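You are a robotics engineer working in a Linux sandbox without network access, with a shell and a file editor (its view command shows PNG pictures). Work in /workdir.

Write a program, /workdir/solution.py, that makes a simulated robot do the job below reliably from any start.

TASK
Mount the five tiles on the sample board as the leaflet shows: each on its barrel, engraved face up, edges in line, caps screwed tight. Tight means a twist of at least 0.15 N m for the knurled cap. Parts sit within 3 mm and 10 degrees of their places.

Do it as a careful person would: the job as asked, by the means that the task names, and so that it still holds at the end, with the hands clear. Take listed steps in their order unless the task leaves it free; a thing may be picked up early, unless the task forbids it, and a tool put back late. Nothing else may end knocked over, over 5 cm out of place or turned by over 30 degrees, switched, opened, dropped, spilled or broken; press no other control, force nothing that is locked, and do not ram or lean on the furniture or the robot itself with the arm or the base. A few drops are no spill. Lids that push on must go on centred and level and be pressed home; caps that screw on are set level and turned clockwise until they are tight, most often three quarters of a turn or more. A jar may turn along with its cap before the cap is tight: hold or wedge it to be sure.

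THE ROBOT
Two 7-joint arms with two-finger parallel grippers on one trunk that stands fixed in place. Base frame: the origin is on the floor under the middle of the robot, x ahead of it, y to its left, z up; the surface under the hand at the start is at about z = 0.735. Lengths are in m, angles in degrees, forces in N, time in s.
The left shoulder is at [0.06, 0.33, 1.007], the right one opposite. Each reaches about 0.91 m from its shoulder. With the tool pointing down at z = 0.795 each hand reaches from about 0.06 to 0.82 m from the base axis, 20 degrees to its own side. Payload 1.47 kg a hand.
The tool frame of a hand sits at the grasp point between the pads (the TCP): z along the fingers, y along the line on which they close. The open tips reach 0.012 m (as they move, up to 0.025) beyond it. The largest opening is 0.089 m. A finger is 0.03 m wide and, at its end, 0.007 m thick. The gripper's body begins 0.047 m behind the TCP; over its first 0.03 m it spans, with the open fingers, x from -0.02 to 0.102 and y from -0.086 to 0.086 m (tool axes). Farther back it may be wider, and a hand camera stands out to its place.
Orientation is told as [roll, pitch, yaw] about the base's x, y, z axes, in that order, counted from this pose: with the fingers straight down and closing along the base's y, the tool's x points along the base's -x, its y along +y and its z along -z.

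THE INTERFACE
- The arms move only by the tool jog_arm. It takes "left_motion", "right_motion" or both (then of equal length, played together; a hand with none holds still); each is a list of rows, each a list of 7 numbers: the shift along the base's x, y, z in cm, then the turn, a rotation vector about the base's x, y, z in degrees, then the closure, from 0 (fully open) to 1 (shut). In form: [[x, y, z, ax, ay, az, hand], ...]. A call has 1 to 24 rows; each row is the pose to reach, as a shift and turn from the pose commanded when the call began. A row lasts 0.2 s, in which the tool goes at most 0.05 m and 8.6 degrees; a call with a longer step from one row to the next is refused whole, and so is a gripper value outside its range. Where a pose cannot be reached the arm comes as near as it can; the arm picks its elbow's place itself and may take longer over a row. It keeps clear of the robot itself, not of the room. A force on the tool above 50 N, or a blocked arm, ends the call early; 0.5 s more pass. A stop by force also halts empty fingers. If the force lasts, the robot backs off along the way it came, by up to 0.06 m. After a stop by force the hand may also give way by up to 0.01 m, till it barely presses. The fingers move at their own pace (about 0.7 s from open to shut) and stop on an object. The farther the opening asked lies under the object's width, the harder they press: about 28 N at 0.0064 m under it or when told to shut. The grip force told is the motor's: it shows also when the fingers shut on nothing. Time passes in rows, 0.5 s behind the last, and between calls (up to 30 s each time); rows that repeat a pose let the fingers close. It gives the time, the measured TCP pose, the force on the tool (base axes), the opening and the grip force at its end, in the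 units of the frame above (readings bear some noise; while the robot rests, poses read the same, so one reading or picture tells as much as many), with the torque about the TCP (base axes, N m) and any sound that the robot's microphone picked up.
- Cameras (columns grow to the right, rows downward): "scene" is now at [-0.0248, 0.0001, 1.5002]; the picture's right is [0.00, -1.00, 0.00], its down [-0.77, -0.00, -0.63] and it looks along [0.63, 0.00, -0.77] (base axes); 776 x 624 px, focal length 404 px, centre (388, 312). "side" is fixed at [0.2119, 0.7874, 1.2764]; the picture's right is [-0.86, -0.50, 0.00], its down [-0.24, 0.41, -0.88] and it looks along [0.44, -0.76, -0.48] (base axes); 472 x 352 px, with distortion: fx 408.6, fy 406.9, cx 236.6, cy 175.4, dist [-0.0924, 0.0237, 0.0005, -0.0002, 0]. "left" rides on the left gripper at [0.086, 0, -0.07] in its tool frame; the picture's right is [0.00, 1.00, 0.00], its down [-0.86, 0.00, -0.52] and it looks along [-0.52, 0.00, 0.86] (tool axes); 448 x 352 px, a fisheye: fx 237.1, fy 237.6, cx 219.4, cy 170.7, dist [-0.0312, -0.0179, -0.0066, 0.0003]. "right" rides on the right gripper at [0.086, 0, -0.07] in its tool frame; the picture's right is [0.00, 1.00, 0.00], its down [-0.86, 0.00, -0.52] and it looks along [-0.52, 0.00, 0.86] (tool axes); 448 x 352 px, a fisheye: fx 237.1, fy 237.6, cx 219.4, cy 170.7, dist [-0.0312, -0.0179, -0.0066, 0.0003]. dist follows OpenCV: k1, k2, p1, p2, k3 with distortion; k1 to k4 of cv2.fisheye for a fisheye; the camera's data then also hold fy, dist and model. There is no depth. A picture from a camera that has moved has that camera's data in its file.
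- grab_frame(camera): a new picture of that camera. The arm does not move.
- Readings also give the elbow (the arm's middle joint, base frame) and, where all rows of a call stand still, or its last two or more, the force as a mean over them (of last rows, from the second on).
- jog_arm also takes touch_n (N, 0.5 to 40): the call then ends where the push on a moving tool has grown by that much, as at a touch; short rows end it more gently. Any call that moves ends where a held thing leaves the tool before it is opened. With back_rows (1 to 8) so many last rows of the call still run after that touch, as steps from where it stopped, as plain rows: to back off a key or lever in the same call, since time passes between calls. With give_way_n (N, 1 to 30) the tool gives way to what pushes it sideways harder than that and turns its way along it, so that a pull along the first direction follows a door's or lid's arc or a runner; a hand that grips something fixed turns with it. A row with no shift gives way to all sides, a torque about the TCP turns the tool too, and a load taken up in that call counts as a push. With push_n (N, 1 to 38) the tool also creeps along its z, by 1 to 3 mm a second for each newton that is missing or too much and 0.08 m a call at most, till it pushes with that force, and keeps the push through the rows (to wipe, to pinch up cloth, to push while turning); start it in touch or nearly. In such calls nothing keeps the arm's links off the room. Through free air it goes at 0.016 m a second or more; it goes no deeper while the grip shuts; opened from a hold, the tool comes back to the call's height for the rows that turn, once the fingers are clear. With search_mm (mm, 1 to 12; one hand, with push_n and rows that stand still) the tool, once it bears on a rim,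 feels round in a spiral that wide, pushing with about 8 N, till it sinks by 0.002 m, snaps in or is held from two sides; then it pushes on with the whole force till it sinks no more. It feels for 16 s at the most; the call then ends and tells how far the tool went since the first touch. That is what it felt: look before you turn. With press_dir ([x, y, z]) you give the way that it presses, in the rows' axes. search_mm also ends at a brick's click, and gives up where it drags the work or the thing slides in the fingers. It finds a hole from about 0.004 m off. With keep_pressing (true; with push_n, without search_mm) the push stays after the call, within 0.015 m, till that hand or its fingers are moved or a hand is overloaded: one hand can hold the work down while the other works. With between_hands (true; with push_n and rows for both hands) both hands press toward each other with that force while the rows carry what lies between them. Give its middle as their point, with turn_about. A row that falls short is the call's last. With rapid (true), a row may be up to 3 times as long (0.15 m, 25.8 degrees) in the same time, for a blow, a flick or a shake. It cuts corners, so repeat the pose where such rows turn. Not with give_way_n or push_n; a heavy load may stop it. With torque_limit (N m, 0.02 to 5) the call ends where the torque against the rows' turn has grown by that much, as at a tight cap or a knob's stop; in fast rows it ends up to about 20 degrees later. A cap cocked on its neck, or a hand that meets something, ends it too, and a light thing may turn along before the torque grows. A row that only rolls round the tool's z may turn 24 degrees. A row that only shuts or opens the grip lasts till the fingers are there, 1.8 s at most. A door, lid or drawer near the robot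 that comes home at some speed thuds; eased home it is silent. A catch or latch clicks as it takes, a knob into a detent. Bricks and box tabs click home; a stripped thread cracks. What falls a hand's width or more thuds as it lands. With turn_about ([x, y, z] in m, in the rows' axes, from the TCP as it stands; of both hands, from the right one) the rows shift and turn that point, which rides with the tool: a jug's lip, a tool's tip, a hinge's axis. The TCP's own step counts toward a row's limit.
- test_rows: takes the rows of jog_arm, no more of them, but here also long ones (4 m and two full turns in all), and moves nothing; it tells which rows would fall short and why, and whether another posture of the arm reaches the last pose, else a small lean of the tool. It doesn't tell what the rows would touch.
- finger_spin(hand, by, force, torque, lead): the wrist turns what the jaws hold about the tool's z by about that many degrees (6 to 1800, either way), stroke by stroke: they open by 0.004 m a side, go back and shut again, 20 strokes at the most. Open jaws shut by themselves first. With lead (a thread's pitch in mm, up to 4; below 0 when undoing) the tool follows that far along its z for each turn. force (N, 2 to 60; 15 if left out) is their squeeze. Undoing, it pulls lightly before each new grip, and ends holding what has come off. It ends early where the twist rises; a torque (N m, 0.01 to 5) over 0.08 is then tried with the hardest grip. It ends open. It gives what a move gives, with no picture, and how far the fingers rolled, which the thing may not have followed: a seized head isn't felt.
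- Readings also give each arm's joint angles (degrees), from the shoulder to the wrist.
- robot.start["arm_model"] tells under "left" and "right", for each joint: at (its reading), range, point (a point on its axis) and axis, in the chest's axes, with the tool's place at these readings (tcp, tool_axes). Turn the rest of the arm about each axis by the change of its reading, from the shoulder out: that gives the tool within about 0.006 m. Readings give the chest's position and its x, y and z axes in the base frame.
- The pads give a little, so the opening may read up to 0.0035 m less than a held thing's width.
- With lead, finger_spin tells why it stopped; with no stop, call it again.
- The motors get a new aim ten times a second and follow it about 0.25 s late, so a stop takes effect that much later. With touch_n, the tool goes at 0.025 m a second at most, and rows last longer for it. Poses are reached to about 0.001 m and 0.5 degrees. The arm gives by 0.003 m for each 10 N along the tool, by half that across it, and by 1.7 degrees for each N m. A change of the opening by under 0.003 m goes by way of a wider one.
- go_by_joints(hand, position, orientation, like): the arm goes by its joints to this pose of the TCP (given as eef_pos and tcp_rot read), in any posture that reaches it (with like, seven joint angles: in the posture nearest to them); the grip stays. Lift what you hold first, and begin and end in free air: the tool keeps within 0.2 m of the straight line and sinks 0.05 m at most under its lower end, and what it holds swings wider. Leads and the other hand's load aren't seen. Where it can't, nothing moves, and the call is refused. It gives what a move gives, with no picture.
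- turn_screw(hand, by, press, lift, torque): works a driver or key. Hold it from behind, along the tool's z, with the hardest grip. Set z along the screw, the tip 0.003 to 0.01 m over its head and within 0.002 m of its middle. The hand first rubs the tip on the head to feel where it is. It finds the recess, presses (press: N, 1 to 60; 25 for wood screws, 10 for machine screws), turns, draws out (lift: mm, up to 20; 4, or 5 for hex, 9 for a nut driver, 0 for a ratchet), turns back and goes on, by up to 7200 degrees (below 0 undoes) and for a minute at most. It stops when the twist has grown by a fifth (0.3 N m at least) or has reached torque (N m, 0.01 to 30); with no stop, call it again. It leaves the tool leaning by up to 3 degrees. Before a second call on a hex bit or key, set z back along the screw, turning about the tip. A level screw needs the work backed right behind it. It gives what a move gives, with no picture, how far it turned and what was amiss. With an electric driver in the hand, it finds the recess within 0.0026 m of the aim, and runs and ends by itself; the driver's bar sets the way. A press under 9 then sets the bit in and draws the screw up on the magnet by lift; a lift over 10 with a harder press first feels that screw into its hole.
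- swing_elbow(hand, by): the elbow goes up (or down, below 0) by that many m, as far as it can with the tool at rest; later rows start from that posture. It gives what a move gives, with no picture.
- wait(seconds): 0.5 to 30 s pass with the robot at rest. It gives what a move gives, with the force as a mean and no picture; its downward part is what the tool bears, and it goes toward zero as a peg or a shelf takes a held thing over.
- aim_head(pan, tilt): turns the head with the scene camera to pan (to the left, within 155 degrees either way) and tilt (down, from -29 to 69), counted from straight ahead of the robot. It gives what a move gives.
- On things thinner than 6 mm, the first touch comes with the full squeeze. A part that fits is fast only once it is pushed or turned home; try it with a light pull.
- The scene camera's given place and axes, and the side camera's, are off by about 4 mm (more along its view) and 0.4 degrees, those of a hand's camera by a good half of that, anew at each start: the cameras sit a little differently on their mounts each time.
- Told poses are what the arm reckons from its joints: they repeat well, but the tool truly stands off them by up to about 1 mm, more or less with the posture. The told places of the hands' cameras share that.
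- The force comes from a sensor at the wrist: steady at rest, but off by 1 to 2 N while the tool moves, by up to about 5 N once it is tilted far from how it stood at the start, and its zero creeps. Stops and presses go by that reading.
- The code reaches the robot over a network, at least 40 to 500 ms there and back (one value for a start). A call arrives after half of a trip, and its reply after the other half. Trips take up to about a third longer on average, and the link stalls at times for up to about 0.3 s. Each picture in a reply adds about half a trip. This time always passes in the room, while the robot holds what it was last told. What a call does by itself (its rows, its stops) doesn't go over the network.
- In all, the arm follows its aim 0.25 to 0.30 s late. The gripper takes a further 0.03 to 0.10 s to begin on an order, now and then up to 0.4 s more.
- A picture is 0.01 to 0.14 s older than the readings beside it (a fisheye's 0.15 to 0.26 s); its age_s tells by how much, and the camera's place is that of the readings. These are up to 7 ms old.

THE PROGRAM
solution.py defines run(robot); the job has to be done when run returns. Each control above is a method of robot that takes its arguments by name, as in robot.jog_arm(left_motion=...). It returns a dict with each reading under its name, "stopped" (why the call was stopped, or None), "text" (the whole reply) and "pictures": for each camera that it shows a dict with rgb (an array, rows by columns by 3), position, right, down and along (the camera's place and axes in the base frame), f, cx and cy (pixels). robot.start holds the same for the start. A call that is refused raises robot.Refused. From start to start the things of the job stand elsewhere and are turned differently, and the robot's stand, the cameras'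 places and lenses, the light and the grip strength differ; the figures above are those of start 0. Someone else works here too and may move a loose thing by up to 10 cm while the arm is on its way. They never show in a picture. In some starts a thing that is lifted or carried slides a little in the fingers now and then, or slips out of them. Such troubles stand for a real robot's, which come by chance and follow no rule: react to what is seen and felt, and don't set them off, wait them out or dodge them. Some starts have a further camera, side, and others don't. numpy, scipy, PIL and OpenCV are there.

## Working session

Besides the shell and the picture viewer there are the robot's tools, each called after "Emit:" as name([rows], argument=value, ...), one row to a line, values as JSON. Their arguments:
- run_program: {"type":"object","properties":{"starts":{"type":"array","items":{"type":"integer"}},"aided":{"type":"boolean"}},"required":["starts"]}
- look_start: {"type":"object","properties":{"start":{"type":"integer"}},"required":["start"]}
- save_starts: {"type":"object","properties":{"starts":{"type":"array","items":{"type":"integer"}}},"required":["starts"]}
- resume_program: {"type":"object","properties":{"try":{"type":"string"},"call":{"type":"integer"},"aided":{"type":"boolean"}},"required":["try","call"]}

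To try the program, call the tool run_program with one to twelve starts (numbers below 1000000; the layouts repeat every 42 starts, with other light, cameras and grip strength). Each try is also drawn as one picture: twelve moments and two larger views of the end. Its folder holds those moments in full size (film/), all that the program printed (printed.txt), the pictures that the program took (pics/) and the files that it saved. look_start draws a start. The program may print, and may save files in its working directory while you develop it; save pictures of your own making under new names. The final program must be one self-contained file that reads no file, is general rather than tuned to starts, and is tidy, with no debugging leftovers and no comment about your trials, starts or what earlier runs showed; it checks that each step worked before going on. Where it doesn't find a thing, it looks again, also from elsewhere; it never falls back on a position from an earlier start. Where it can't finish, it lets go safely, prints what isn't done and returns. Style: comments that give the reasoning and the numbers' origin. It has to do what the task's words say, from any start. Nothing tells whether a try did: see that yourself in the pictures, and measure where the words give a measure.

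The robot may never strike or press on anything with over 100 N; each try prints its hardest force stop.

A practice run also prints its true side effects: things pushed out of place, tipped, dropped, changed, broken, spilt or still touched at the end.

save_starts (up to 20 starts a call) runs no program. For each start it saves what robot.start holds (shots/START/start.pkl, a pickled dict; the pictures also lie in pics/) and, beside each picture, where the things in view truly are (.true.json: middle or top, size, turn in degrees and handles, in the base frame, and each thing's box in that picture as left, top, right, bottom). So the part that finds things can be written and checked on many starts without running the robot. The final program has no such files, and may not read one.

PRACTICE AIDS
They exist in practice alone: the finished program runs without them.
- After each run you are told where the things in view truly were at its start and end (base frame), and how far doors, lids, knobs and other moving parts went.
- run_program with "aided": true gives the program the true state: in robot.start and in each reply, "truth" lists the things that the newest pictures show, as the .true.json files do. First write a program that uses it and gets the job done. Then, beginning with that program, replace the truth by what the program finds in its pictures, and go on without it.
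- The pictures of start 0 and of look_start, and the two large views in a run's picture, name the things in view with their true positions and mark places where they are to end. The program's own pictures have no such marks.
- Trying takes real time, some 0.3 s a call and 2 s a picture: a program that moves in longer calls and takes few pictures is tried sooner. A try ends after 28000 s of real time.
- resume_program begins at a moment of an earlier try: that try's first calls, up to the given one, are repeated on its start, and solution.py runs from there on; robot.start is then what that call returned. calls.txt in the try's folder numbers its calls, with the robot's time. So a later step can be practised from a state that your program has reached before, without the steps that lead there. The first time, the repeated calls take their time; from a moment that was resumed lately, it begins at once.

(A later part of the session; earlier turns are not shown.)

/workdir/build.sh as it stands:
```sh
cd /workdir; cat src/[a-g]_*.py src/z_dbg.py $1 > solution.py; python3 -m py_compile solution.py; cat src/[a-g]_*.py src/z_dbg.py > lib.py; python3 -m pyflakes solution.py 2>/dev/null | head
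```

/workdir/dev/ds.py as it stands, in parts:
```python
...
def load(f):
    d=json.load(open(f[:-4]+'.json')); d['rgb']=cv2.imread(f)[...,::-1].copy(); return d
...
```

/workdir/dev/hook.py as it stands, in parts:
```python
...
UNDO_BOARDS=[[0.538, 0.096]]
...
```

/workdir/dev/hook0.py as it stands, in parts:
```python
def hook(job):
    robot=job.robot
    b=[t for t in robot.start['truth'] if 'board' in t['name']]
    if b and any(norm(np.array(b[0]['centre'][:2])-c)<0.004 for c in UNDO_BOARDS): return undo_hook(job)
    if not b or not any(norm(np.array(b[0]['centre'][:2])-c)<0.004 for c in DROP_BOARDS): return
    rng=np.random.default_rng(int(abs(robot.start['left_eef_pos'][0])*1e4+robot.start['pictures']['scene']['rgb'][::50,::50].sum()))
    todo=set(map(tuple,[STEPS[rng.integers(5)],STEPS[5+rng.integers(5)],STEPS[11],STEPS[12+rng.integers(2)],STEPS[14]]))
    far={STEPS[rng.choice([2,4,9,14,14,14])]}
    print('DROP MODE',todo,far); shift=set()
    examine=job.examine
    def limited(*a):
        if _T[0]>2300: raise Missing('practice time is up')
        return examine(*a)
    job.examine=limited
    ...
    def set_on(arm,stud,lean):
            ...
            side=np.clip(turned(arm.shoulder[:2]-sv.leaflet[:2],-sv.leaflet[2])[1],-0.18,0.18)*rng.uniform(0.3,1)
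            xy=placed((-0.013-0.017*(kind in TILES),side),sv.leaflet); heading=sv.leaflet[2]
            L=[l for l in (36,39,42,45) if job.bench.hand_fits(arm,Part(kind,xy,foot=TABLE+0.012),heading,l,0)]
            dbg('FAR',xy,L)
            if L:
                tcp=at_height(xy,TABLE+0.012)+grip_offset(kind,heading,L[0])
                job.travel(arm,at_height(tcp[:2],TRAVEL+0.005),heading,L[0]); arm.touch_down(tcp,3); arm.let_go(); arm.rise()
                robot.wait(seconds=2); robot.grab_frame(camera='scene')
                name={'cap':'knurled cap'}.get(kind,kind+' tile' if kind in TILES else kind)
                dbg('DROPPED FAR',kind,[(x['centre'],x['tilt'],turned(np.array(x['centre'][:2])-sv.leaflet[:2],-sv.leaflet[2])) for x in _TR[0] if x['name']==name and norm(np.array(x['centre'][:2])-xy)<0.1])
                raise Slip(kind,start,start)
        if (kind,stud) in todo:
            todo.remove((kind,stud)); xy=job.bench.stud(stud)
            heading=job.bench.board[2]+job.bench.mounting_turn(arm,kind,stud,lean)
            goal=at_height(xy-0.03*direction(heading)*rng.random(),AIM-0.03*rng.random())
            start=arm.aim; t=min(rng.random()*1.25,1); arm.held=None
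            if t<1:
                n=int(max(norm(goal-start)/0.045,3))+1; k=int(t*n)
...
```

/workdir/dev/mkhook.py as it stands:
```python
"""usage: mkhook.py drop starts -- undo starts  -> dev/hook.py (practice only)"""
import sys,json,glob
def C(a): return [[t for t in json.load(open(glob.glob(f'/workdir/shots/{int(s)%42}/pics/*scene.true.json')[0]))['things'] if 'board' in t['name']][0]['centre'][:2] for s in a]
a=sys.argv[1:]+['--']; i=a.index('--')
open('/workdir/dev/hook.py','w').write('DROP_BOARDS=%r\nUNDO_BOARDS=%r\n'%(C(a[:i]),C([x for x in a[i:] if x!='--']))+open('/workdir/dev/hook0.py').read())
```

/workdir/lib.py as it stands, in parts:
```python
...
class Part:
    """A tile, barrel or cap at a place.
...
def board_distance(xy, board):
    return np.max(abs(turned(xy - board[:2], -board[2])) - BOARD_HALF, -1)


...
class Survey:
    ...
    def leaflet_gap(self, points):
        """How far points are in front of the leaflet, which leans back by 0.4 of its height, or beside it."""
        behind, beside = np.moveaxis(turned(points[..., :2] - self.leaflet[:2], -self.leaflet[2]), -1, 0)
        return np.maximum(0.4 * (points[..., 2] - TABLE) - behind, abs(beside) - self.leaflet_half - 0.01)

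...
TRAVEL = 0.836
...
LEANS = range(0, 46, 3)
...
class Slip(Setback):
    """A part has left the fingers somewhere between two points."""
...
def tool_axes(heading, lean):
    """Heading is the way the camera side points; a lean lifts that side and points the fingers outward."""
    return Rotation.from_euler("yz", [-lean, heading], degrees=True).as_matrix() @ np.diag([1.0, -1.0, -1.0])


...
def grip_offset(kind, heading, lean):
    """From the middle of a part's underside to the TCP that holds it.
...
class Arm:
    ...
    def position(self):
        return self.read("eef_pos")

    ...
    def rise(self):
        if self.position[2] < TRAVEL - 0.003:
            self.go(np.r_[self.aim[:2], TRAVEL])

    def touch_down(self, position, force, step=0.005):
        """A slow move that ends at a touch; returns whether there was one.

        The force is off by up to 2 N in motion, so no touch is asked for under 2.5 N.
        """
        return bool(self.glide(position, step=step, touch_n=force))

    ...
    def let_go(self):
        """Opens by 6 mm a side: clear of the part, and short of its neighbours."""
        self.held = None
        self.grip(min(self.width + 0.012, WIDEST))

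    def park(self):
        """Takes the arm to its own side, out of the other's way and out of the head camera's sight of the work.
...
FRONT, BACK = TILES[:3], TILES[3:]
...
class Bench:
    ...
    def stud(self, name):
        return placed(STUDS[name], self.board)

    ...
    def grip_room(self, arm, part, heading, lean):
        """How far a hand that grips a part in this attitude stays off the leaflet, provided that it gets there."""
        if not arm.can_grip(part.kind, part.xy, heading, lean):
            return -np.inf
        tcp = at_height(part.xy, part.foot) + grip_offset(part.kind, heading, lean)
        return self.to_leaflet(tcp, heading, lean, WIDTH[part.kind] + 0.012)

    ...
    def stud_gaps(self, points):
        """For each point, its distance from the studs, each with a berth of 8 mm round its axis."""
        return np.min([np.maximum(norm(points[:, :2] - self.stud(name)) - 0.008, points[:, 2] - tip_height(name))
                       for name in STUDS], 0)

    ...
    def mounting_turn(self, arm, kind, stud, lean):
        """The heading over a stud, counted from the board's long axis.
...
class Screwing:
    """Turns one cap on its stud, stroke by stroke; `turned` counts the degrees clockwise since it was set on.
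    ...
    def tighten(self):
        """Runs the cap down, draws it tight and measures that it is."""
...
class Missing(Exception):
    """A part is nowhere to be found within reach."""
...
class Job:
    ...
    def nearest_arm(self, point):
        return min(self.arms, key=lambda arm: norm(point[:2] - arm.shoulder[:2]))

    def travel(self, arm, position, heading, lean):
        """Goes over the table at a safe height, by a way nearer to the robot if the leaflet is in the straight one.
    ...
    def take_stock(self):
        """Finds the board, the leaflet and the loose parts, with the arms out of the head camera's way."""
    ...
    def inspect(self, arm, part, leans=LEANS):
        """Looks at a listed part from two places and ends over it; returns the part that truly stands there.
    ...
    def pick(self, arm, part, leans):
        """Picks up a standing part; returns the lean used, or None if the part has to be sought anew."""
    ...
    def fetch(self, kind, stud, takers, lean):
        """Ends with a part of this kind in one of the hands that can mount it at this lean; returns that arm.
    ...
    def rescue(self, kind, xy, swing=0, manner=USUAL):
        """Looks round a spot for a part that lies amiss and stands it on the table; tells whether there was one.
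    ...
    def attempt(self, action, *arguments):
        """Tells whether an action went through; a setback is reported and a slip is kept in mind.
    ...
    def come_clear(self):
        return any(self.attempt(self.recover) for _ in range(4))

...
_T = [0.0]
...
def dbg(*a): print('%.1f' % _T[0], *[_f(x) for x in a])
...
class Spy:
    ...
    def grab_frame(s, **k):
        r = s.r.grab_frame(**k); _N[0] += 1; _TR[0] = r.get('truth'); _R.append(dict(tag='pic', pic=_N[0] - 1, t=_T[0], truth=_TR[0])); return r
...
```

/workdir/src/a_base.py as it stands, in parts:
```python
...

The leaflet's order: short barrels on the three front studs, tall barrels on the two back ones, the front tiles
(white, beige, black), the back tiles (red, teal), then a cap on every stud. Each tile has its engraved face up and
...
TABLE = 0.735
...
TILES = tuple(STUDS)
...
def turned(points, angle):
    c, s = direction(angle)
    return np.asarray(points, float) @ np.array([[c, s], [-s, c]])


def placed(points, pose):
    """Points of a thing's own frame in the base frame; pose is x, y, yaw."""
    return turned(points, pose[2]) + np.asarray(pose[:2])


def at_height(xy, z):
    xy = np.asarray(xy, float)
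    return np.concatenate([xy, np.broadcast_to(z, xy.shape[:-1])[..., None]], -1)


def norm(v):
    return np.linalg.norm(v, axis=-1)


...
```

```bash
cd /workdir; grep -c least_lean src/*.py; cat > dev/hook1.py <<'EOF'
def hook(job):
    robot=job.robot
    b=[t for t in robot.start['truth'] if 'board' in t['name']]
    if b and any(norm(np.array(b[0]['centre'][:2])-c)<0.004 for c in UNDO_BOARDS): return gap_hook(job)
    rng=np.random.default_rng(int(abs(robot.start['left_eef_pos'][0])*1e4+robot.start['pictures']['scene']['rgb'][::50,::50].sum()))
    print('FAR MODE'); examine=job.examine
    def limited(*a):
        if _T[0]>1400: raise Missing('practice time is up')
        return examine(*a)
    job.examine=limited
    def where(kind,xy,r):
        robot.grab_frame(camera='scene'); name={'cap':'knurled cap'}.get(kind,kind+' tile' if kind in TILES else kind)
        return sorted([x for x in _TR[0] if x['name']==name and norm(np.array(x['centre'][:2])-xy)<r],key=lambda x:norm(np.array(x['centre'][:2])-xy))
    state={}
    def drop(kind):
        bench=job.bench; stud='beige' if kind not in TILES else kind
        takers,lean=job.arms,0
        arm=job.fetch(kind,stud,takers,lean); sv=bench.survey
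        side=np.clip(turned(arm.shoulder[:2]-sv.leaflet[:2],-sv.leaflet[2])[1],-0.18,0.18)*rng.uniform(0.3,1)
        xy=placed((-0.013-0.017*(kind in TILES),side),sv.leaflet); heading=sv.leaflet[2]
        L=[l for l in (36,39,42,45) if bench.grip_room(arm,Part(kind,xy,foot=TABLE+0.012),heading,l)>0]
        dbg('FAR',kind,xy,L)
        if not L: job.put_down(arm,arm.position[:2],0); return
        tcp=at_height(xy,TABLE+0.012)+grip_offset(kind,heading,L[0])
        job.travel(arm,at_height(tcp[:2],TRAVEL+0.005),heading,L[0]); arm.touch_down(tcp,3); arm.let_go(); arm.rise(); arm.park()
        T=where(kind,xy,0.1)
        dbg('DROPPED FAR',kind,[(x['centre'],x['tilt'],turned(np.array(x['centre'][:2])-sv.leaflet[:2],-sv.leaflet[2])) for x in T])
        if T: state['xy']=np.array(T[0]['centre'][:2])
    def get(kind):
        bench=job.bench; xy=state['xy']
        for _ in range(6):
            for arm in job.arms: arm.park()
            T=where(kind,xy,0.06)
            if not T or bench.survey.leaflet_gap(np.array(T[0]['centre']))>0.045: dbg('RECOVERED',kind); state.clear(); return
            xy=state['xy']=np.array(T[0]['centre'][:2]); dbg('IS AT',xy,T[0]['tilt'],bench.survey.leaflet_gap(at_height(xy,TABLE)))
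            P=[p for p in bench.loose if norm(p.xy-xy)<0.02]
            if not P: job.rescue(kind,xy+rng.normal(size=2)*0.015); continue
            arm=job.nearest_arm(xy)
            if P[0].kind!=kind: job.inspect(arm,P[0]); continue
            used=job.pick(arm,P[0],LEANS)
            if used is not None: job.put_down(arm,bench.stud('beige'),used)
    def work():
        job.take_stock()
        for kind in rng.permutation(['cap','cap','cap','cap','short barrel','tall barrel','cap','red']):
            kind=str(kind)
            if _T[0]>1150: break
            if not job.attempt(drop,kind): job.come_clear()
            for _ in range(3):
                if state and not job.attempt(get,kind): job.come_clear()
            if state: dbg('NOT RECOVERED',kind); state.clear()
    job.work=work

def gap_hook(job):
    robot=job.robot; print('GAP MODE')
    rng=np.random.default_rng(int(robot.start['pictures']['scene']['rgb'][::50,::50].sum()))
    examine=job.examine
    def limited(kind,xy,swing,manner):
        if _T[0]>1750: raise Missing('practice time is up')
        if (board_distance(xy,job.bench.board)>0.03 and not todo and all(norm(p.xy-xy)>0.05 for p in job.bench.unclear) and not job.bared and not near(xy)) or swing: return None
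        return examine(kind,xy,swing,manner)
    places=[]
    def near(xy): return any(norm(xy-p)<0.09 for p in places)
    put=job.put_down
    def put_down(*a,**k):
        xy=put(*a,**k); places.append(xy); return xy
    job.put_down=put_down
    job.examine=limited; tighten=Screwing.tighten
    def no_screw(self):
        if self.stud=='red' and not job.bared: return tighten(self)
        self.tight=True
    Screwing.tighten=no_screw
    plain=job.set_on; todo=[1]
    def set_on(arm,stud,lean):
        kind=arm.held.kind
        if (kind,stud)==('cap','teal') and todo:
            todo.clear(); b=job.bench; back=str(rng.choice(BACK)); front=str(rng.choice(['beige','white' if back=='red' else 'black']))
            xy=b.stud(back)+(b.stud(front)-b.stud(back))*rng.uniform(0.5,0.6)+rng.normal(size=2)*0.004
            heading=b.board[2]+b.mounting_turn(arm,kind,stud,lean); start=arm.position
            job.travel(arm,at_height(xy,0.83)+tool_axes(heading,lean)@-arm.offset*(1,1,0),heading,lean); arm.let_go(); arm.rise(); arm.park()
            robot.grab_frame(camera='scene')
            dbg('DROPPED',back,front,[(x['centre'],x['tilt'],turned(np.array(x['centre'][:2])-b.board[:2],-b.board[2])) for x in _TR[0] if x['name']=='knurled cap' and b.stud_gaps(np.array([x['centre']]))[0]>0])
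            places.extend(np.array(x['centre'][:2]) for x in _TR[0] if x['name']=='knurled cap')
            raise Slip(kind,at_height(xy,0),at_height(xy,0))
        plain(arm,stud,lean)
    job.set_on=set_on
EOF
sed -i "s#open('/workdir/dev/hook0.py')#open('/workdir/dev/'+__import__('os').environ.get('H','hook0')+'.py')#" dev/mkhook.py
python3 - <<'EOF'
import json,glob
for s in range(348,378):
    T=json.load(open(glob.glob(f'/workdir/shots/{s%42}/pics/*scene.true.json')[0]))['things'] if glob.glob(f'/workdir/shots/{s%42}/pics/*scene.true.json') else []
    print(s,s%42,[t['centre'][:2] for t in T if 'board' in t['name']],end='; ')
EOF
```

```text
src/a_base.py:0
src/b_fit.py:0
src/b_prism.py:0
src/c_see.py:0
src/c_stray.py:0
src/d_arm.py:0
src/e_bench.py:2
src/f_screw.py:0
src/g_job.py:1
src/z_dbg.py:0
348 12 [[0.467, 0.081]]; 349 13 [[0.54, 0.145]]; 350 14 [[0.601, -0.003]]; 351 15 [[0.679, 0.111]]; 352 16 [[0.592, 0.187]]; 353 17 [[0.504, 0.251]]; 354 18 [[0.61, 0.08]]; 355 19 [[0.442, 0.211]]; 356 20 [[0.647, 0.031]]; 357 21 [[0.567, -0.098]]; 358 22 [[0.608, 0.203]]; 359 23 [[0.538, 0.096]]; 360 24 [[0.639, 0.098]]; 361 25 [[0.649, 0.145]]; 362 26 [[0.531, 0.16]]; 363 27 [[0.605, 0.12]]; 364 28 [[0.647, 0.063]]; 365 29 [[0.597, 0.108]]; 366 30 [[0.666, -0.018]]; 367 31 [[0.594, 0.018]]; 368 32 [[0.676, -0.007]]; 369 33 [[0.558, 0.109]]; 370 34 [[0.54, 0.014]]; 371 35 [[0.614, 0.073]]; 372 36 [[0.613, -0.001]]; 373 37 [[0.557, 0.118]]; 374 38 [[0.61, 0.03]]; 375 39 [[0.517, -0.008]]; 376 40 []; 377 41 []; 
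```

```bash
cd /workdir; H=hook1 python3 dev/mkhook.py -- 350 353 354 356; head -2 dev/hook.py; sh build.sh dev/hook.py; cp -r src src_v8
```

```text
DROP_BOARDS=[]
UNDO_BOARDS=[[0.601, -0.003], [0.504, 0.251], [0.61, 0.08], [0.647, 0.031]]
```

Emit:
run_program(starts=[348,349,350,351,352,353,354,355,356], aided=true)

```text
start 348: the program ran to its end; ended at 880 s after 518 calls; force stops 0; side effects: none; picture: runs/029_start348/film.png
truly, at the start (base frame, m): grey sample board middle [0.467, 0.081, 0.763], turned -163.0 degrees; short barrel middle [0.641, 0.53, 0.742], turned 156.0 degrees; white tile middle [0.459, 0.501, 0.739], turned -150.0 degrees; tall barrel middle [0.456, 0.382, 0.749], turned 93.0 degrees; red tile middle [0.573, 0.488, 0.739], turned -167.0 degrees; short barrel middle [0.556, -0.228, 0.742], turned -168.0 degrees; beige tile middle [0.535, -0.376, 0.739], turned -74.0 degrees; tall barrel middle [0.424, -0.116, 0.749], turned -21.0 degrees; teal tile middle [0.426, 0.259, 0.739], turned 149.0 degrees; short barrel middle [0.64, -0.179, 0.742], turned -160.0 degrees; black tile middle [0.523, -0.119, 0.739], turned -1.0 degrees; knurled cap middle [0.658, 0.253, 0.742], turned 102.0 degrees; knurled cap middle [0.353, 0.333, 0.742], turned 117.0 degrees; knurled cap middle [0.319, -0.197, 0.742], turned -90.0 degrees; knurled cap middle [0.341, -0.089, 0.742], turned -65.0 degrees; knurled cap middle [0.607, -0.083, 0.742], turned 17.0 degrees
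truly, at the end (base frame, m): grey sample board middle [0.467, 0.081, 0.763], turned -163.0 degrees; short barrel middle [0.641, 0.53, 0.742], turned 156.0 degrees; white tile middle [0.459, 0.501, 0.739], turned -150.0 degrees; tall barrel middle [0.456, 0.382, 0.749], turned 93.0 degrees; red tile middle [0.646, -0.325, 0.739], turned -179.0 degrees; short barrel middle [0.556, -0.228, 0.742], turned -168.0 degrees; beige tile middle [0.535, -0.376, 0.739], turned -74.0 degrees; tall barrel middle [0.425, -0.078, 0.749], turned -130.0 degrees; teal tile middle [0.426, 0.259, 0.739], turned 149.0 degrees; short barrel middle [0.617, -0.099, 0.742], turned 72.0 degrees; black tile middle [0.523, -0.119, 0.739], turned -1.0 degrees; knurled cap middle [0.556, 0.32, 0.742], turned 58.0 degrees; knurled cap middle [0.353, 0.333, 0.742], turned 117.0 degrees; knurled cap middle [0.319, -0.197, 0.742], turned -90.0 degrees; knurled cap middle [0.661, 0.395, 0.742], turned 18.0 degrees; knurled cap middle [0.615, -0.175, 0.742], turned -49.0 degrees

start 349: the program ran to its end; ended at 928 s after 581 calls; force stops 0; side effects: none; picture: runs/029_start349/film.png
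truly, at the start (base frame, m): grey sample board middle [0.54, 0.145, 0.763], turned -88.0 degrees; short barrel middle [0.421, 0.376, 0.742], turned 157.0 degrees; white tile middle [0.526, 0.408, 0.739], turned 137.0 degrees; tall barrel middle [0.426, 0.31, 0.749], turned -64.0 degrees; red tile middle [0.654, 0.419, 0.739], turned -158.0 degrees; short barrel middle [0.483, -0.209, 0.742], turned 41.0 degrees; beige tile middle [0.703, -0.219, 0.739], turned -28.0 degrees; tall barrel middle [0.421, -0.215, 0.749], turned 165.0 degrees; teal tile middle [0.483, 0.621, 0.739], turned -154.0 degrees; short barrel middle [0.375, -0.085, 0.742], turned 100.0 degrees; black tile middle [0.544, -0.118, 0.739], turned 73.0 degrees; knurled cap middle [0.661, 0.289, 0.742], turned 56.0 degrees; knurled cap middle [0.794, 0.376, 0.742], turned 11.0 degrees; knurled cap middle [0.409, 0.172, 0.742], turned 92.0 degrees; knurled cap middle [0.724, -0.053, 0.742], turned -22.0 degrees; knurled cap middle [0.62, -0.224, 0.742], turned -97.0 degrees
truly, at the end (base frame, m): grey sample board middle [0.54, 0.145, 0.763], turned -88.0 degrees; short barrel middle [0.66, 0.155, 0.742], turned -90.0 degrees; white tile middle [0.526, 0.408, 0.739], turned 137.0 degrees; tall barrel middle [0.41, -0.033, 0.749], turned -64.0 degrees; red tile middle [0.698, 0.25, 0.739], turned -175.0 degrees; short barrel middle [0.483, -0.209, 0.742], turned 41.0 degrees; beige tile middle [0.703, -0.219, 0.739], turned -28.0 degrees; tall barrel middle [0.421, -0.215, 0.749], turned 165.0 degrees; teal tile middle [0.483, 0.621, 0.739], turned -154.0 degrees; short barrel middle [0.375, -0.085, 0.742], turned 100.0 degrees; black tile middle [0.544, -0.118, 0.739], turned 73.0 degrees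; knurled cap middle [0.628, 0.38, 0.742], turned 178.0 degrees; knurled cap middle [0.794, 0.376, 0.742], turned 11.0 degrees; knurled cap middle [0.675, 0.515, 0.742], turned 140.0 degrees; knurled cap middle [0.724, -0.053, 0.742], turned -22.0 degrees; knurled cap middle [0.62, -0.224, 0.742], turned -97.0 degrees

start 350: the program ran to its end; ended at 1209 s after 787 calls; force stops 0; side effects: none; picture: runs/029_start350/film.png
truly, at the start (base frame, m): grey sample board middle [0.601, -0.003, 0.763], turned -95.0 degrees; short barrel middle [0.468, 0.31, 0.742], turned -82.0 degrees; white tile middle [0.608, 0.243, 0.739], turned 166.0 degrees; tall barrel middle [0.43, 0.107, 0.749], turned 102.0 degrees; red tile middle [0.559, 0.373, 0.739], turned -29.0 degrees; short barrel middle [0.484, -0.28, 0.742], turned 89.0 degrees; beige tile middle [0.773, -0.294, 0.739], turned -167.0 degrees; tall barrel middle [0.49, 0.011, 0.749], turned 96.0 degrees; teal tile middle [0.577, 0.518, 0.739], turned -93.0 degrees; short barrel middle [0.461, -0.368, 0.742], turned -4.0 degrees; black tile middle [0.645, -0.312, 0.739], turned -59.0 degrees; knurled cap middle [0.48, 0.423, 0.742], turned 151.0 degrees; knurled cap middle [0.696, 0.261, 0.742], turned 24.0 degrees; knurled cap middle [0.529, -0.453, 0.742], turned -62.0 degrees; knurled cap middle [0.546, -0.294, 0.742], turned 127.0 degrees; knurled cap middle [0.458, -0.086, 0.742], turned 34.0 degrees
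truly, at the end (base frame, m): grey sample board middle [0.599, -0.005, 0.763], turned -95.0 degrees; short barrel middle [0.601, 0.119, 0.756], turned -81.0 degrees; white tile middle [0.601, 0.119, 0.767], turned 145.0 degrees; tall barrel middle [0.622, -0.069, 0.763], turned 47.0 degrees; red tile middle [0.631, 0.054, 0.781], turned -95.0 degrees; short barrel middle [0.591, -0.004, 0.756], turned 77.0 degrees; beige tile middle [0.59, -0.005, 0.767], turned -155.0 degrees; tall barrel middle [0.632, 0.054, 0.763], turned 52.0 degrees; teal tile middle [0.622, -0.069, 0.781], turned -155.0 degrees; short barrel middle [0.58, -0.128, 0.756], turned -3.0 degrees; black tile middle [0.58, -0.128, 0.767], turned -33.0 degrees; knurled cap middle [0.621, -0.069, 0.796], turned -17.0 degrees; knurled cap middle [0.601, 0.119, 0.782], turned 30.0 degrees; knurled cap middle [0.632, 0.054, 0.796], turned 155.0 degrees; knurled cap middle [0.58, -0.128, 0.782], turned 118.0 degrees; knurled cap middle [0.591, -0.005, 0.782], turned 74.0 degrees

start 351: the program ran to its end; ended at 847 s after 535 calls; force stops 0; side effects: none; picture: runs/029_start351/film.png
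truly, at the start (base frame, m): grey sample board middle [0.679, 0.111, 0.763], turned -92.0 degrees; short barrel middle [0.614, 0.335, 0.742], turned -108.0 degrees; white tile middle [0.544, 0.206, 0.739], turned 33.0 degrees; tall barrel middle [0.62, 0.503, 0.749], turned -55.0 degrees; red tile middle [0.878, 0.337, 0.739], turned -57.0 degrees; short barrel middle [0.548, -0.128, 0.742], turned 97.0 degrees; beige tile middle [0.631, -0.436, 0.739], turned 47.0 degrees; tall barrel middle [0.539, 0.082, 0.749], turned -65.0 degrees; teal tile middle [0.484, 0.391, 0.739], turned 106.0 degrees; short barrel middle [0.657, -0.293, 0.742], turned -138.0 degrees; black tile middle [0.764, -0.311, 0.739], turned -76.0 degrees; knurled cap middle [0.665, 0.597, 0.742], turned -44.0 degrees; knurled cap middle [0.466, 0.295, 0.742], turned 73.0 degrees; knurled cap middle [0.595, -0.342, 0.742], turned 96.0 degrees; knurled cap middle [0.541, -0.211, 0.742], turned 8.0 degrees; knurled cap middle [0.599, -0.251, 0.742], turned -117.0 degrees
truly, at the end (base frame, m): grey sample board middle [0.679, 0.111, 0.763], turned -92.0 degrees; short barrel middle [0.614, 0.335, 0.742], turned -108.0 degrees; white tile middle [0.544, 0.206, 0.739], turned 33.0 degrees; tall barrel middle [0.62, 0.503, 0.749], turned -55.0 degrees; red tile middle [0.737, 0.365, 0.739], turned -57.0 degrees; short barrel middle [0.541, 0.111, 0.742], turned 119.0 degrees; beige tile middle [0.631, -0.436, 0.739], turned 47.0 degrees; tall barrel middle [0.516, 0.038, 0.749], turned 162.0 degrees; teal tile middle [0.484, 0.391, 0.739], turned 106.0 degrees; short barrel middle [0.657, -0.293, 0.742], turned -138.0 degrees; black tile middle [0.764, -0.311, 0.739], turned -76.0 degrees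; knurled cap middle [0.665, 0.597, 0.742], turned -44.0 degrees; knurled cap middle [0.466, 0.295, 0.742], turned 73.0 degrees; knurled cap middle [0.595, -0.342, 0.742], turned 96.0 degrees; knurled cap middle [0.547, -0.045, 0.742], turned -87.0 degrees; knurled cap middle [0.599, -0.251, 0.742], turned -117.0 degrees

start 352: the program ran to its end; ended at 1202 s after 700 calls; force stops 0; side effects: none; picture: runs/029_start352/film.png
truly, at the start (base frame, m): grey sample board middle [0.592, 0.186, 0.763], turned 91.0 degrees; short barrel middle [0.394, 0.309, 0.742], turned -126.0 degrees; white tile middle [0.66, 0.503, 0.739], turned -58.0 degrees; tall barrel middle [0.508, 0.44, 0.749], turned -2.0 degrees; red tile middle [0.404, 0.377, 0.739], turned -89.0 degrees; short barrel middle [0.522, -0.355, 0.742], turned -41.0 degrees; beige tile middle [0.452, -0.152, 0.739], turned -19.0 degrees; tall barrel middle [0.562, -0.029, 0.749], turned 13.0 degrees; teal tile middle [0.436, 0.487, 0.739], turned 174.0 degrees; short barrel middle [0.444, -0.251, 0.742], turned 40.0 degrees; black tile middle [0.608, -0.333, 0.739], turned 160.0 degrees; knurled cap middle [0.393, 0.178, 0.742], turned -88.0 degrees; knurled cap middle [0.501, 0.629, 0.742], turned -176.0 degrees; knurled cap middle [0.467, -0.021, 0.742], turned 65.0 degrees; knurled cap middle [0.646, -0.187, 0.742], turned 159.0 degrees; knurled cap middle [0.482, 0.106, 0.742], turned -75.0 degrees
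truly, at the end (base frame, m): grey sample board middle [0.592, 0.186, 0.763], turned 91.0 degrees; short barrel middle [0.394, 0.309, 0.742], turned -126.0 degrees; white tile middle [0.66, 0.503, 0.739], turned -58.0 degrees; tall barrel middle [0.525, 0.422, 0.749], turned -153.0 degrees; red tile middle [0.587, 0.589, 0.739], turned -93.0 degrees; short barrel middle [0.522, -0.355, 0.742], turned -41.0 degrees; beige tile middle [0.452, -0.152, 0.739], turned -19.0 degrees; tall barrel middle [0.663, -0.099, 0.749], turned -47.0 degrees; teal tile middle [0.436, 0.487, 0.739], turned 174.0 degrees; short barrel middle [0.421, 0.14, 0.747], turned 62.0 degrees; black tile middle [0.608, -0.333, 0.739], turned 160.0 degrees; knurled cap middle [0.511, -0.086, 0.742], turned 31.0 degrees; knurled cap middle [0.501, 0.629, 0.742], turned -176.0 degrees; knurled cap middle [0.465, -0.01, 0.742], turned 103.0 degrees; knurled cap middle [0.646, -0.187, 0.742], turned 159.0 degrees; knurled cap middle [0.57, 0.499, 0.742], turned -18.0 degrees

start 353: the program ran to its end; ended at 1604 s after 1012 calls; force stops 0; side effects: none; picture: runs/029_start353/film.png
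truly, at the start (base frame, m): grey sample board middle [0.504, 0.251, 0.763], turned 90.0 degrees; short barrel middle [0.648, 0.291, 0.742], turned 91.0 degrees; white tile middle [0.505, 0.482, 0.739], turned -139.0 degrees; tall barrel middle [0.603, 0.412, 0.749], turned 70.0 degrees; red tile middle [0.816, 0.434, 0.739], turned -75.0 degrees; short barrel middle [0.559, -0.157, 0.742], turned 110.0 degrees; beige tile middle [0.648, -0.144, 0.739], turned -51.0 degrees; tall barrel middle [0.709, 0.211, 0.749], turned -62.0 degrees; teal tile middle [0.484, 0.652, 0.739], turned -110.0 degrees; short barrel middle [0.503, -0.06, 0.742], turned 95.0 degrees; black tile middle [0.668, 0.001, 0.739], turned 154.0 degrees; knurled cap middle [0.637, 0.467, 0.742], turned 70.0 degrees; knurled cap middle [0.5, 0.572, 0.742], turned -140.0 degrees; knurled cap middle [0.579, -0.057, 0.742], turned 60.0 degrees; knurled cap middle [0.645, 0.093, 0.742], turned 179.0 degrees; knurled cap middle [0.476, -0.272, 0.742], turned 69.0 degrees
truly, at the end (base frame, m): grey sample board middle [0.502, 0.252, 0.763], turned 91.0 degrees; short barrel middle [0.511, 0.252, 0.756], turned 96.0 degrees; white tile middle [0.513, 0.128, 0.767], turned 151.0 degrees; tall barrel middle [0.473, 0.314, 0.763], turned 63.0 degrees; red tile middle [0.476, 0.189, 0.781], turned -88.0 degrees; short barrel middle [0.508, 0.376, 0.756], turned 156.0 degrees; beige tile middle [0.511, 0.252, 0.767], turned -28.0 degrees; tall barrel middle [0.476, 0.189, 0.763], turned -50.0 degrees; teal tile middle [0.473, 0.314, 0.781], turned -149.0 degrees; short barrel middle [0.513, 0.128, 0.756], turned 137.0 degrees; black tile middle [0.508, 0.376, 0.767], turned -148.0 degrees; knurled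 cap middle [0.511, 0.252, 0.782], turned 58.0 degrees; knurled cap middle [0.508, 0.376, 0.782], turned -166.0 degrees; knurled cap middle [0.476, 0.19, 0.796], turned -12.0 degrees; knurled cap middle [0.513, 0.128, 0.782], turned -165.0 degrees; knurled cap middle [0.473, 0.313, 0.796], turned 167.0 degrees

start 354: the program ran to its end; ended at 1762 s after 1128 calls; force stops 0; side effects: none; picture: runs/029_start354/film.png
truly, at the start (base frame, m): grey sample board middle [0.61, 0.08, 0.763], turned -90.0 degrees; short barrel middle [0.592, 0.317, 0.742], turned -143.0 degrees; white tile middle [0.746, 0.189, 0.739], turned -47.0 degrees; tall barrel middle [0.416, 0.07, 0.749], turned -46.0 degrees; red tile middle [0.472, 0.411, 0.739], turned 84.0 degrees; short barrel middle [0.5, -0.043, 0.742], turned 23.0 degrees; beige tile middle [0.747, -0.144, 0.739], turned 108.0 degrees; tall barrel middle [0.831, -0.154, 0.749], turned -130.0 degrees; teal tile middle [0.453, 0.16, 0.739], turned -55.0 degrees; short barrel middle [0.468, -0.141, 0.742], turned 153.0 degrees; black tile middle [0.471, -0.366, 0.739], turned 111.0 degrees; knurled cap middle [0.724, 0.366, 0.742], turned -164.0 degrees; knurled cap middle [0.671, 0.393, 0.742], turned -9.0 degrees; knurled cap middle [0.429, -0.075, 0.742], turned 179.0 degrees; knurled cap middle [0.483, 0.023, 0.742], turned 169.0 degrees; knurled cap middle [0.637, -0.172, 0.742], turned 47.0 degrees
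truly, at the end (base frame, m): grey sample board middle [0.605, 0.082, 0.763], turned -89.0 degrees; short barrel middle [0.593, 0.205, 0.756], turned -139.0 degrees; white tile middle [0.594, 0.206, 0.767], turned -28.0 degrees; tall barrel middle [0.63, 0.145, 0.763], turned -8.0 degrees; red tile middle [0.631, 0.145, 0.781], turned 32.0 degrees; short barrel middle [0.596, 0.081, 0.756], turned 65.0 degrees; beige tile middle [0.596, 0.082, 0.768], turned 152.0 degrees; tall barrel middle [0.634, 0.02, 0.763], turned -141.0 degrees; teal tile middle [0.634, 0.02, 0.781], turned -29.0 degrees; short barrel middle [0.6, -0.043, 0.756], turned -157.0 degrees; black tile middle [0.6, -0.042, 0.767], turned 151.0 degrees; knurled cap middle [0.631, 0.145, 0.796], turned 78.0 degrees; knurled cap middle [0.593, 0.206, 0.782], turned -12.0 degrees; knurled cap middle [0.599, -0.042, 0.782], turned -132.0 degrees; knurled cap middle [0.596, 0.082, 0.782], turned -160.0 degrees; knurled cap middle [0.612, 0.066, 0.781], turned 27.0 degrees

start 355: the program ran to its end; ended at 925 s after 574 calls; force stops 0; side effects: none; picture: runs/029_start355/film.png
truly, at the start (base frame, m): grey sample board middle [0.442, 0.21, 0.763], turned 92.0 degrees; short barrel middle [0.602, 0.511, 0.742], turned 19.0 degrees; white tile middle [0.635, 0.116, 0.739], turned 31.0 degrees; tall barrel middle [0.612, 0.456, 0.749], turned -62.0 degrees; red tile middle [0.608, 0.354, 0.739], turned 18.0 degrees; short barrel middle [0.551, -0.162, 0.742], turned -86.0 degrees; beige tile middle [0.41, -0.161, 0.739], turned -85.0 degrees; tall barrel middle [0.45, -0.225, 0.749], turned -112.0 degrees; teal tile middle [0.468, 0.53, 0.739], turned -101.0 degrees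; short barrel middle [0.42, -0.007, 0.742], turned 144.0 degrees; black tile middle [0.665, -0.189, 0.739], turned 159.0 degrees; knurled cap middle [0.498, 0.683, 0.742], turned 126.0 degrees; knurled cap middle [0.42, 0.425, 0.742], turned -49.0 degrees; knurled cap middle [0.331, 0.111, 0.742], turned 124.0 degrees; knurled cap middle [0.603, -0.114, 0.742], turned 16.0 degrees; knurled cap middle [0.571, 0.012, 0.742], turned 99.0 degrees
truly, at the end (base frame, m): grey sample board middle [0.442, 0.21, 0.763], turned 92.0 degrees; short barrel middle [0.602, 0.511, 0.742], turned 19.0 degrees; white tile middle [0.635, 0.116, 0.739], turned 31.0 degrees; tall barrel middle [0.555, 0.442, 0.749], turned -75.0 degrees; red tile middle [0.588, 0.336, 0.739], turned 1.0 degrees; short barrel middle [0.551, -0.162, 0.742], turned -86.0 degrees; beige tile middle [0.41, -0.161, 0.739], turned -85.0 degrees; tall barrel middle [0.45, -0.225, 0.749], turned -112.0 degrees; teal tile middle [0.468, 0.53, 0.739], turned -101.0 degrees; short barrel middle [0.57, 0.186, 0.742], turned -117.0 degrees; black tile middle [0.665, -0.189, 0.739], turned 159.0 degrees; knurled cap middle [0.498, 0.683, 0.742], turned 126.0 degrees; knurled cap middle [0.621, 0.248, 0.742], turned -71.0 degrees; knurled cap middle [0.605, 0.586, 0.742], turned -49.0 degrees; knurled cap middle [0.603, -0.114, 0.742], turned 16.0 degrees; knurled cap middle [0.571, 0.012, 0.742], turned 99.0 degrees

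start 356: the program ran to its end; ended at 1083 s after 646 calls; force stops 0; side effects: none; picture: runs/029_start356/film.png
truly, at the start (base frame, m): grey sample board middle [0.647, 0.031, 0.763], turned -77.0 degrees; short barrel middle [0.553, 0.267, 0.742], turned -25.0 degrees; white tile middle [0.498, 0.203, 0.739], turned -89.0 degrees; tall barrel middle [0.814, 0.199, 0.749], turned 16.0 degrees; red tile middle [0.596, 0.415, 0.739], turned 169.0 degrees; short barrel middle [0.724, -0.257, 0.742], turned 26.0 degrees; beige tile middle [0.487, -0.484, 0.739], turned -61.0 degrees; tall barrel middle [0.509, -0.027, 0.749], turned -81.0 degrees; teal tile middle [0.647, 0.267, 0.739], turned 96.0 degrees; short barrel middle [0.759, -0.342, 0.742], turned -7.0 degrees; black tile middle [0.606, -0.237, 0.739], turned 122.0 degrees; knurled cap middle [0.797, 0.13, 0.742], turned -32.0 degrees; knurled cap middle [0.543, 0.342, 0.742], turned -143.0 degrees; knurled cap middle [0.701, -0.313, 0.742], turned -48.0 degrees; knurled cap middle [0.675, -0.491, 0.742], turned 157.0 degrees; knurled cap middle [0.604, -0.348, 0.742], turned -123.0 degrees
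truly, at the end (base frame, m): grey sample board middle [0.643, 0.032, 0.763], turned -76.0 degrees; short barrel middle [0.606, 0.15, 0.756], turned -10.0 degrees; white tile middle [0.606, 0.15, 0.767], turned -76.0 degrees; tall barrel middle [0.684, -0.022, 0.763], turned -31.0 degrees; red tile middle [0.656, 0.098, 0.781], turned 163.0 degrees; short barrel middle [0.635, 0.03, 0.756], turned 32.0 degrees; beige tile middle [0.635, 0.03, 0.767], turned -76.0 degrees; tall barrel middle [0.656, 0.098, 0.763], turned -30.0 degrees; teal tile middle [0.684, -0.022, 0.781], turned 104.0 degrees; short barrel middle [0.664, -0.091, 0.756], turned 7.0 degrees; black tile middle [0.664, -0.091, 0.767], turned 104.0 degrees; knurled cap middle [0.655, 0.098, 0.792], turned -150.0 degrees; knurled cap middle [0.606, 0.15, 0.782], turned -125.0 degrees; knurled cap middle [0.635, 0.03, 0.782], turned -34.0 degrees; knurled cap middle [0.684, -0.022, 0.796], turned -179.0 degrees; knurled cap middle [0.664, -0.091, 0.782], turned -109.0 degrees
```

```bash
cd /workdir; for s in 348 349 351 352 355; do echo == $s; grep -E 'DROPPED FAR|RECOVERED|SETBACK|DRAG |Giving|Error' runs/029_start$s/printed.txt | cut -c1-125 | grep -v 'slipped'; done
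```

```text
== 348
68.7 DROPPED FAR cap (((0.689, 0.212, 0.742), 0, [-0.0089 0.1595]), ((0.658, 0.253, 0.742), 0, [-0.0344 0.2042]))
106.5 DRAG cap [0.6890 0.2126] 0.735 [0.0000 0.0000 1.0000] way [-0.0433 -0.0250] touched True 14.028
194.1 RECOVERED cap
205.8 SETBACK the fingers did not close on the cap
233.9 DROPPED FAR red (((0.670, 0.197, 0.739), 0, [-0.0297 0.1471]))
287.5 RECOVERED red
316.1 DROPPED FAR cap (((0.687, 0.185, 0.742), 0, [-0.0144 0.1330]))
349.9 DRAG cap [0.6880 0.1848] 0.735 [0.0000 0.0000 1.0000] way [-0.0433 0.0250] touched True 14.295
416.8 RECOVERED cap
440.6 DROPPED FAR tall barrel (((0.715, -0.101, 0.747), 90, [-0.0237 -0.1542]))
533.7 RECOVERED tall barrel
559.1 DROPPED FAR cap (((0.719, 0.003, 0.745), 27, [-0.0063 -0.0516]))
585.9 DRAG cap [0.7192 0.0037] 0.735 [0.0000 0.0000 1.0000] way [-0.0500 0.0000] touched True 16.428
636.3 RECOVERED cap
661.5 DROPPED FAR short barrel (((0.725, -0.090, 0.742), 0, [-0.0124 -0.1446]))
699.2 DRAG short barrel [0.7262 -0.0911] 0.735 [0.0000 0.0000 1.0000] way [-0.0500 0.0000] touched True 13.928
711.6 SETBACK the right arm fell short
766.2 RECOVERED short barrel
791.7 DROPPED FAR cap (((0.733, -0.111, 0.742), 0, [-0.0072 -0.1665]))
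824.0 DRAG cap [0.7350 -0.1124] 0.735 [0.0000 0.0000 1.0000] way [-0.0500 0.0000] touched True 13.828
879.5 RECOVERED cap
== 349
62.8 DROPPED FAR cap (((0.756, 0.262, 0.742), 0, [-0.0080 0.1652]), ((0.661, 0.289, 0.742), 0, [-0.1004 0.2001]))
92.0 DRAG cap [0.7564 0.2622] 0.735 [0.0000 0.0000 1.0000] way [-0.0500 0.0000] touched True 14.128
148.2 RECOVERED cap
170.0 DROPPED FAR cap (((0.755, 0.189, 0.742), 0, [-0.0151 0.0926]))
248.1 RECOVERED cap
271.8 DROPPED FAR cap (((0.757, 0.268, 0.742), 0, [-0.0065 0.1711]))
300.6 DRAG cap [0.7573 0.2692] 0.735 [0.0000 0.0000 1.0000] way [-0.0500 0.0000] touched True 13.928
362.5 RECOVERED cap
389.2 DROPPED FAR tall barrel (((0.744, 0.174, 0.747), 90, [-0.0273 0.0786]))
493.4 RECOVERED tall barrel
515.0 DROPPED FAR cap (((0.758, 0.272, 0.744), 21, [-0.0052 0.1750]))
548.4 DRAG cap [0.7584 0.2716] 0.735 [0.0000 0.0000 1.0000] way [-0.0500 0.0000] touched True 15.428
606.9 RECOVERED cap
629.6 DROPPED FAR short barrel (((0.766, 0.163, 0.742), 0, [-0.0063 0.0658]))
655.5 DRAG short barrel [0.7658 0.1625] 0.735 [0.0000 0.0000 1.0000] way [-0.0500 0.0000] touched True 14.228
739.8 RECOVERED short barrel
763.6 DROPPED FAR red (((0.736, 0.228, 0.739), 0, [-0.0308 0.1330]))
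788.8 DRAG red [0.7361 0.2289] 0.735 [0.0000 0.0000 1.0000] way [-0.0433 0.0250] touched True 8.123
802.9 RECOVERED red
825.7 DROPPED FAR cap (((0.757, 0.222, 0.742), 0, [-0.0103 0.1253]))
864.2 DRAG cap [0.7586 0.2230] 0.735 [0.0000 0.0000 1.0000] way [-0.0354 -0.0354] touched True 14.128
928.0 RECOVERED cap
== 351
62.3 DROPPED FAR tall barrel (((0.822, 0.092, 0.747), 90, [-0.0262 0.0284]))
130.8 RECOVERED tall barrel
162.4 DROPPED FAR cap (((0.796, -0.062, 0.745), 29, [-0.0045 -0.1263]))
181.1 SETBACK the cap lies out of reach
227.9 RECOVERED cap
250.9 DROPPED FAR cap (((0.800, -0.044, 0.746), 90, [-0.0061 -0.1079]))
316.6 SETBACK (miss) the cap lies out of reach
452.2 RECOVERED cap
474.8 DROPPED FAR cap (((0.800, -0.033, 0.742), 0, [-0.0094 -0.0974]))
517.8 RECOVERED cap
540.8 DROPPED FAR short barrel (((0.775, -0.078, 0.742), 0, [-0.0197 -0.1479]))
581.1 RECOVERED short barrel
604.9 DROPPED FAR cap (((0.801, -0.040, 0.742), 0, [-0.0064 -0.1038]))
625.7 SETBACK the cap lies out of reach
680.1 RECOVERED cap
704.8 DROPPED FAR cap (((0.816, 0.005, 0.744), 23, [-0.0057 -0.0563]))
764.3 RECOVERED cap
809.3 DROPPED FAR red (((0.814, 0.087, 0.739), 0, [-0.0323 0.0212]))
846.5 RECOVERED red
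== 352
68.1 DROPPED FAR cap (((0.698, 0.243, 0.742), 0, [-0.0139 0.0013]))
106.9 RECOVERED cap
133.2 DROPPED FAR cap (((0.678, 0.065, 0.745), 25, [-0.0114 -0.1778]))
165.4 DRAG cap [0.6761 0.0663] 0.735 [0.0000 0.0000 1.0000] way [0.0000 0.0500] touched True 17.037
331.7 RECOVERED cap
379.4 DROPPED FAR short barrel (((0.686, 0.098, 0.748), 43, [-0.0076 -0.1441]))
401.8 DRAG short barrel [0.6855 0.0996] 0.738 [0.1597 -0.1941 0.9679] way [-0.0129 0.0483] touched True 22.565
426.8 DRAG short barrel [0.6739 0.0971] 0.740 [0.9991 0.0436 0.0000] way [0.0129 0.0483] touched True 18.479
502.3 SETBACK the left arm fell short
517.2 RECOVERED short barrel
545.0 DROPPED FAR cap (((0.678, 0.066, 0.742), 0, [-0.0115 -0.1768]))
577.8 DRAG cap [0.6785 0.0664] 0.735 [0.0000 0.0000 1.0000] way [0.0000 0.0500] touched True 13.778
698.2 RECOVERED cap
724.2 DROPPED FAR cap (((0.704, 0.248, 0.744), 14, [-0.0086 0.0070]))
843.2 RECOVERED cap
869.1 DROPPED FAR cap (((0.675, 0.089, 0.746), 90, [-0.0173 -0.1544]))
887.4 SETBACK (miss) the fingers met something beside the cap
915.3 DRAG cap [0.6749 0.0889] 0.737 [-0.6964 -0.7176 0.0000] way [0.0129 0.0483] touched True 19.307
942.6 DRAG cap [0.6816 0.1054] 0.735 [0.0000 0.0000 1.0000] way [0.0000 0.0500] touched True 13.770
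1039.7 RECOVERED cap
1064.1 DROPPED FAR tall barrel (((0.686, 0.247, 0.747), 90, [-0.0263 0.0037]))
1137.8 RECOVERED tall barrel
1161.6 DROPPED FAR red (((0.690, 0.249, 0.747), 16, [-0.0226 0.0062]))
1201.7 RECOVERED red
== 355
84.7 DROPPED FAR tall barrel (((0.711, 0.325, 0.747), 90, [-0.0260 0.0876]))
155.6 RECOVERED tall barrel
180.3 DROPPED FAR cap (((0.727, 0.124, 0.742), 0, [-0.0213 -0.1140]))
235.1 RECOVERED cap
258.8 DROPPED FAR red (((0.702, 0.363, 0.739), 0, [-0.0328 0.1260]))
292.5 RECOVERED red
315.3 DROPPED FAR cap (((0.725, 0.367, 0.742), 0, [-0.0096 0.1287]))
345.1 DRAG cap [0.7243 0.3659] 0.735 [0.0000 0.0000 1.0000] way [-0.0500 0.0000] touched True 13.628
383.1 DRAG cap [0.7231 0.3661] 0.735 [0.0000 0.0000 1.0000] way [-0.0500 0.0000] touched True 13.928
409.9 DRAG cap [0.7254 0.3678] 0.735 [0.0000 0.0000 1.0000] way [-0.0500 0.0000] touched True 13.628
456.4 RECOVERED cap
480.2 DROPPED FAR short barrel (((0.740, 0.086, 0.742), 0, [-0.0104 -0.1527]))
495.7 DRAG short barrel [0.7392 0.0867] 0.735 [-0.0000 -0.0000 -1.0000] way [-0.0433 -0.0250] touched True 13.428
575.0 RECOVERED short barrel
597.2 DROPPED FAR cap (((0.719, 0.356, 0.742), 0, [-0.0162 0.1181]))
648.4 RECOVERED cap
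670.8 DROPPED FAR cap (((0.712, 0.343, 0.746), 90, [-0.0239 0.1055]))
809.8 RECOVERED cap
832.0 DROPPED FAR cap (((0.728, 0.363, 0.744), 25, [-0.0068 0.1246]))
861.8 DRAG cap [0.7274 0.3610] 0.735 [0.0000 0.0000 1.0000] way [-0.0500 0.0000] touched True 15.028
925.0 RECOVERED cap
```

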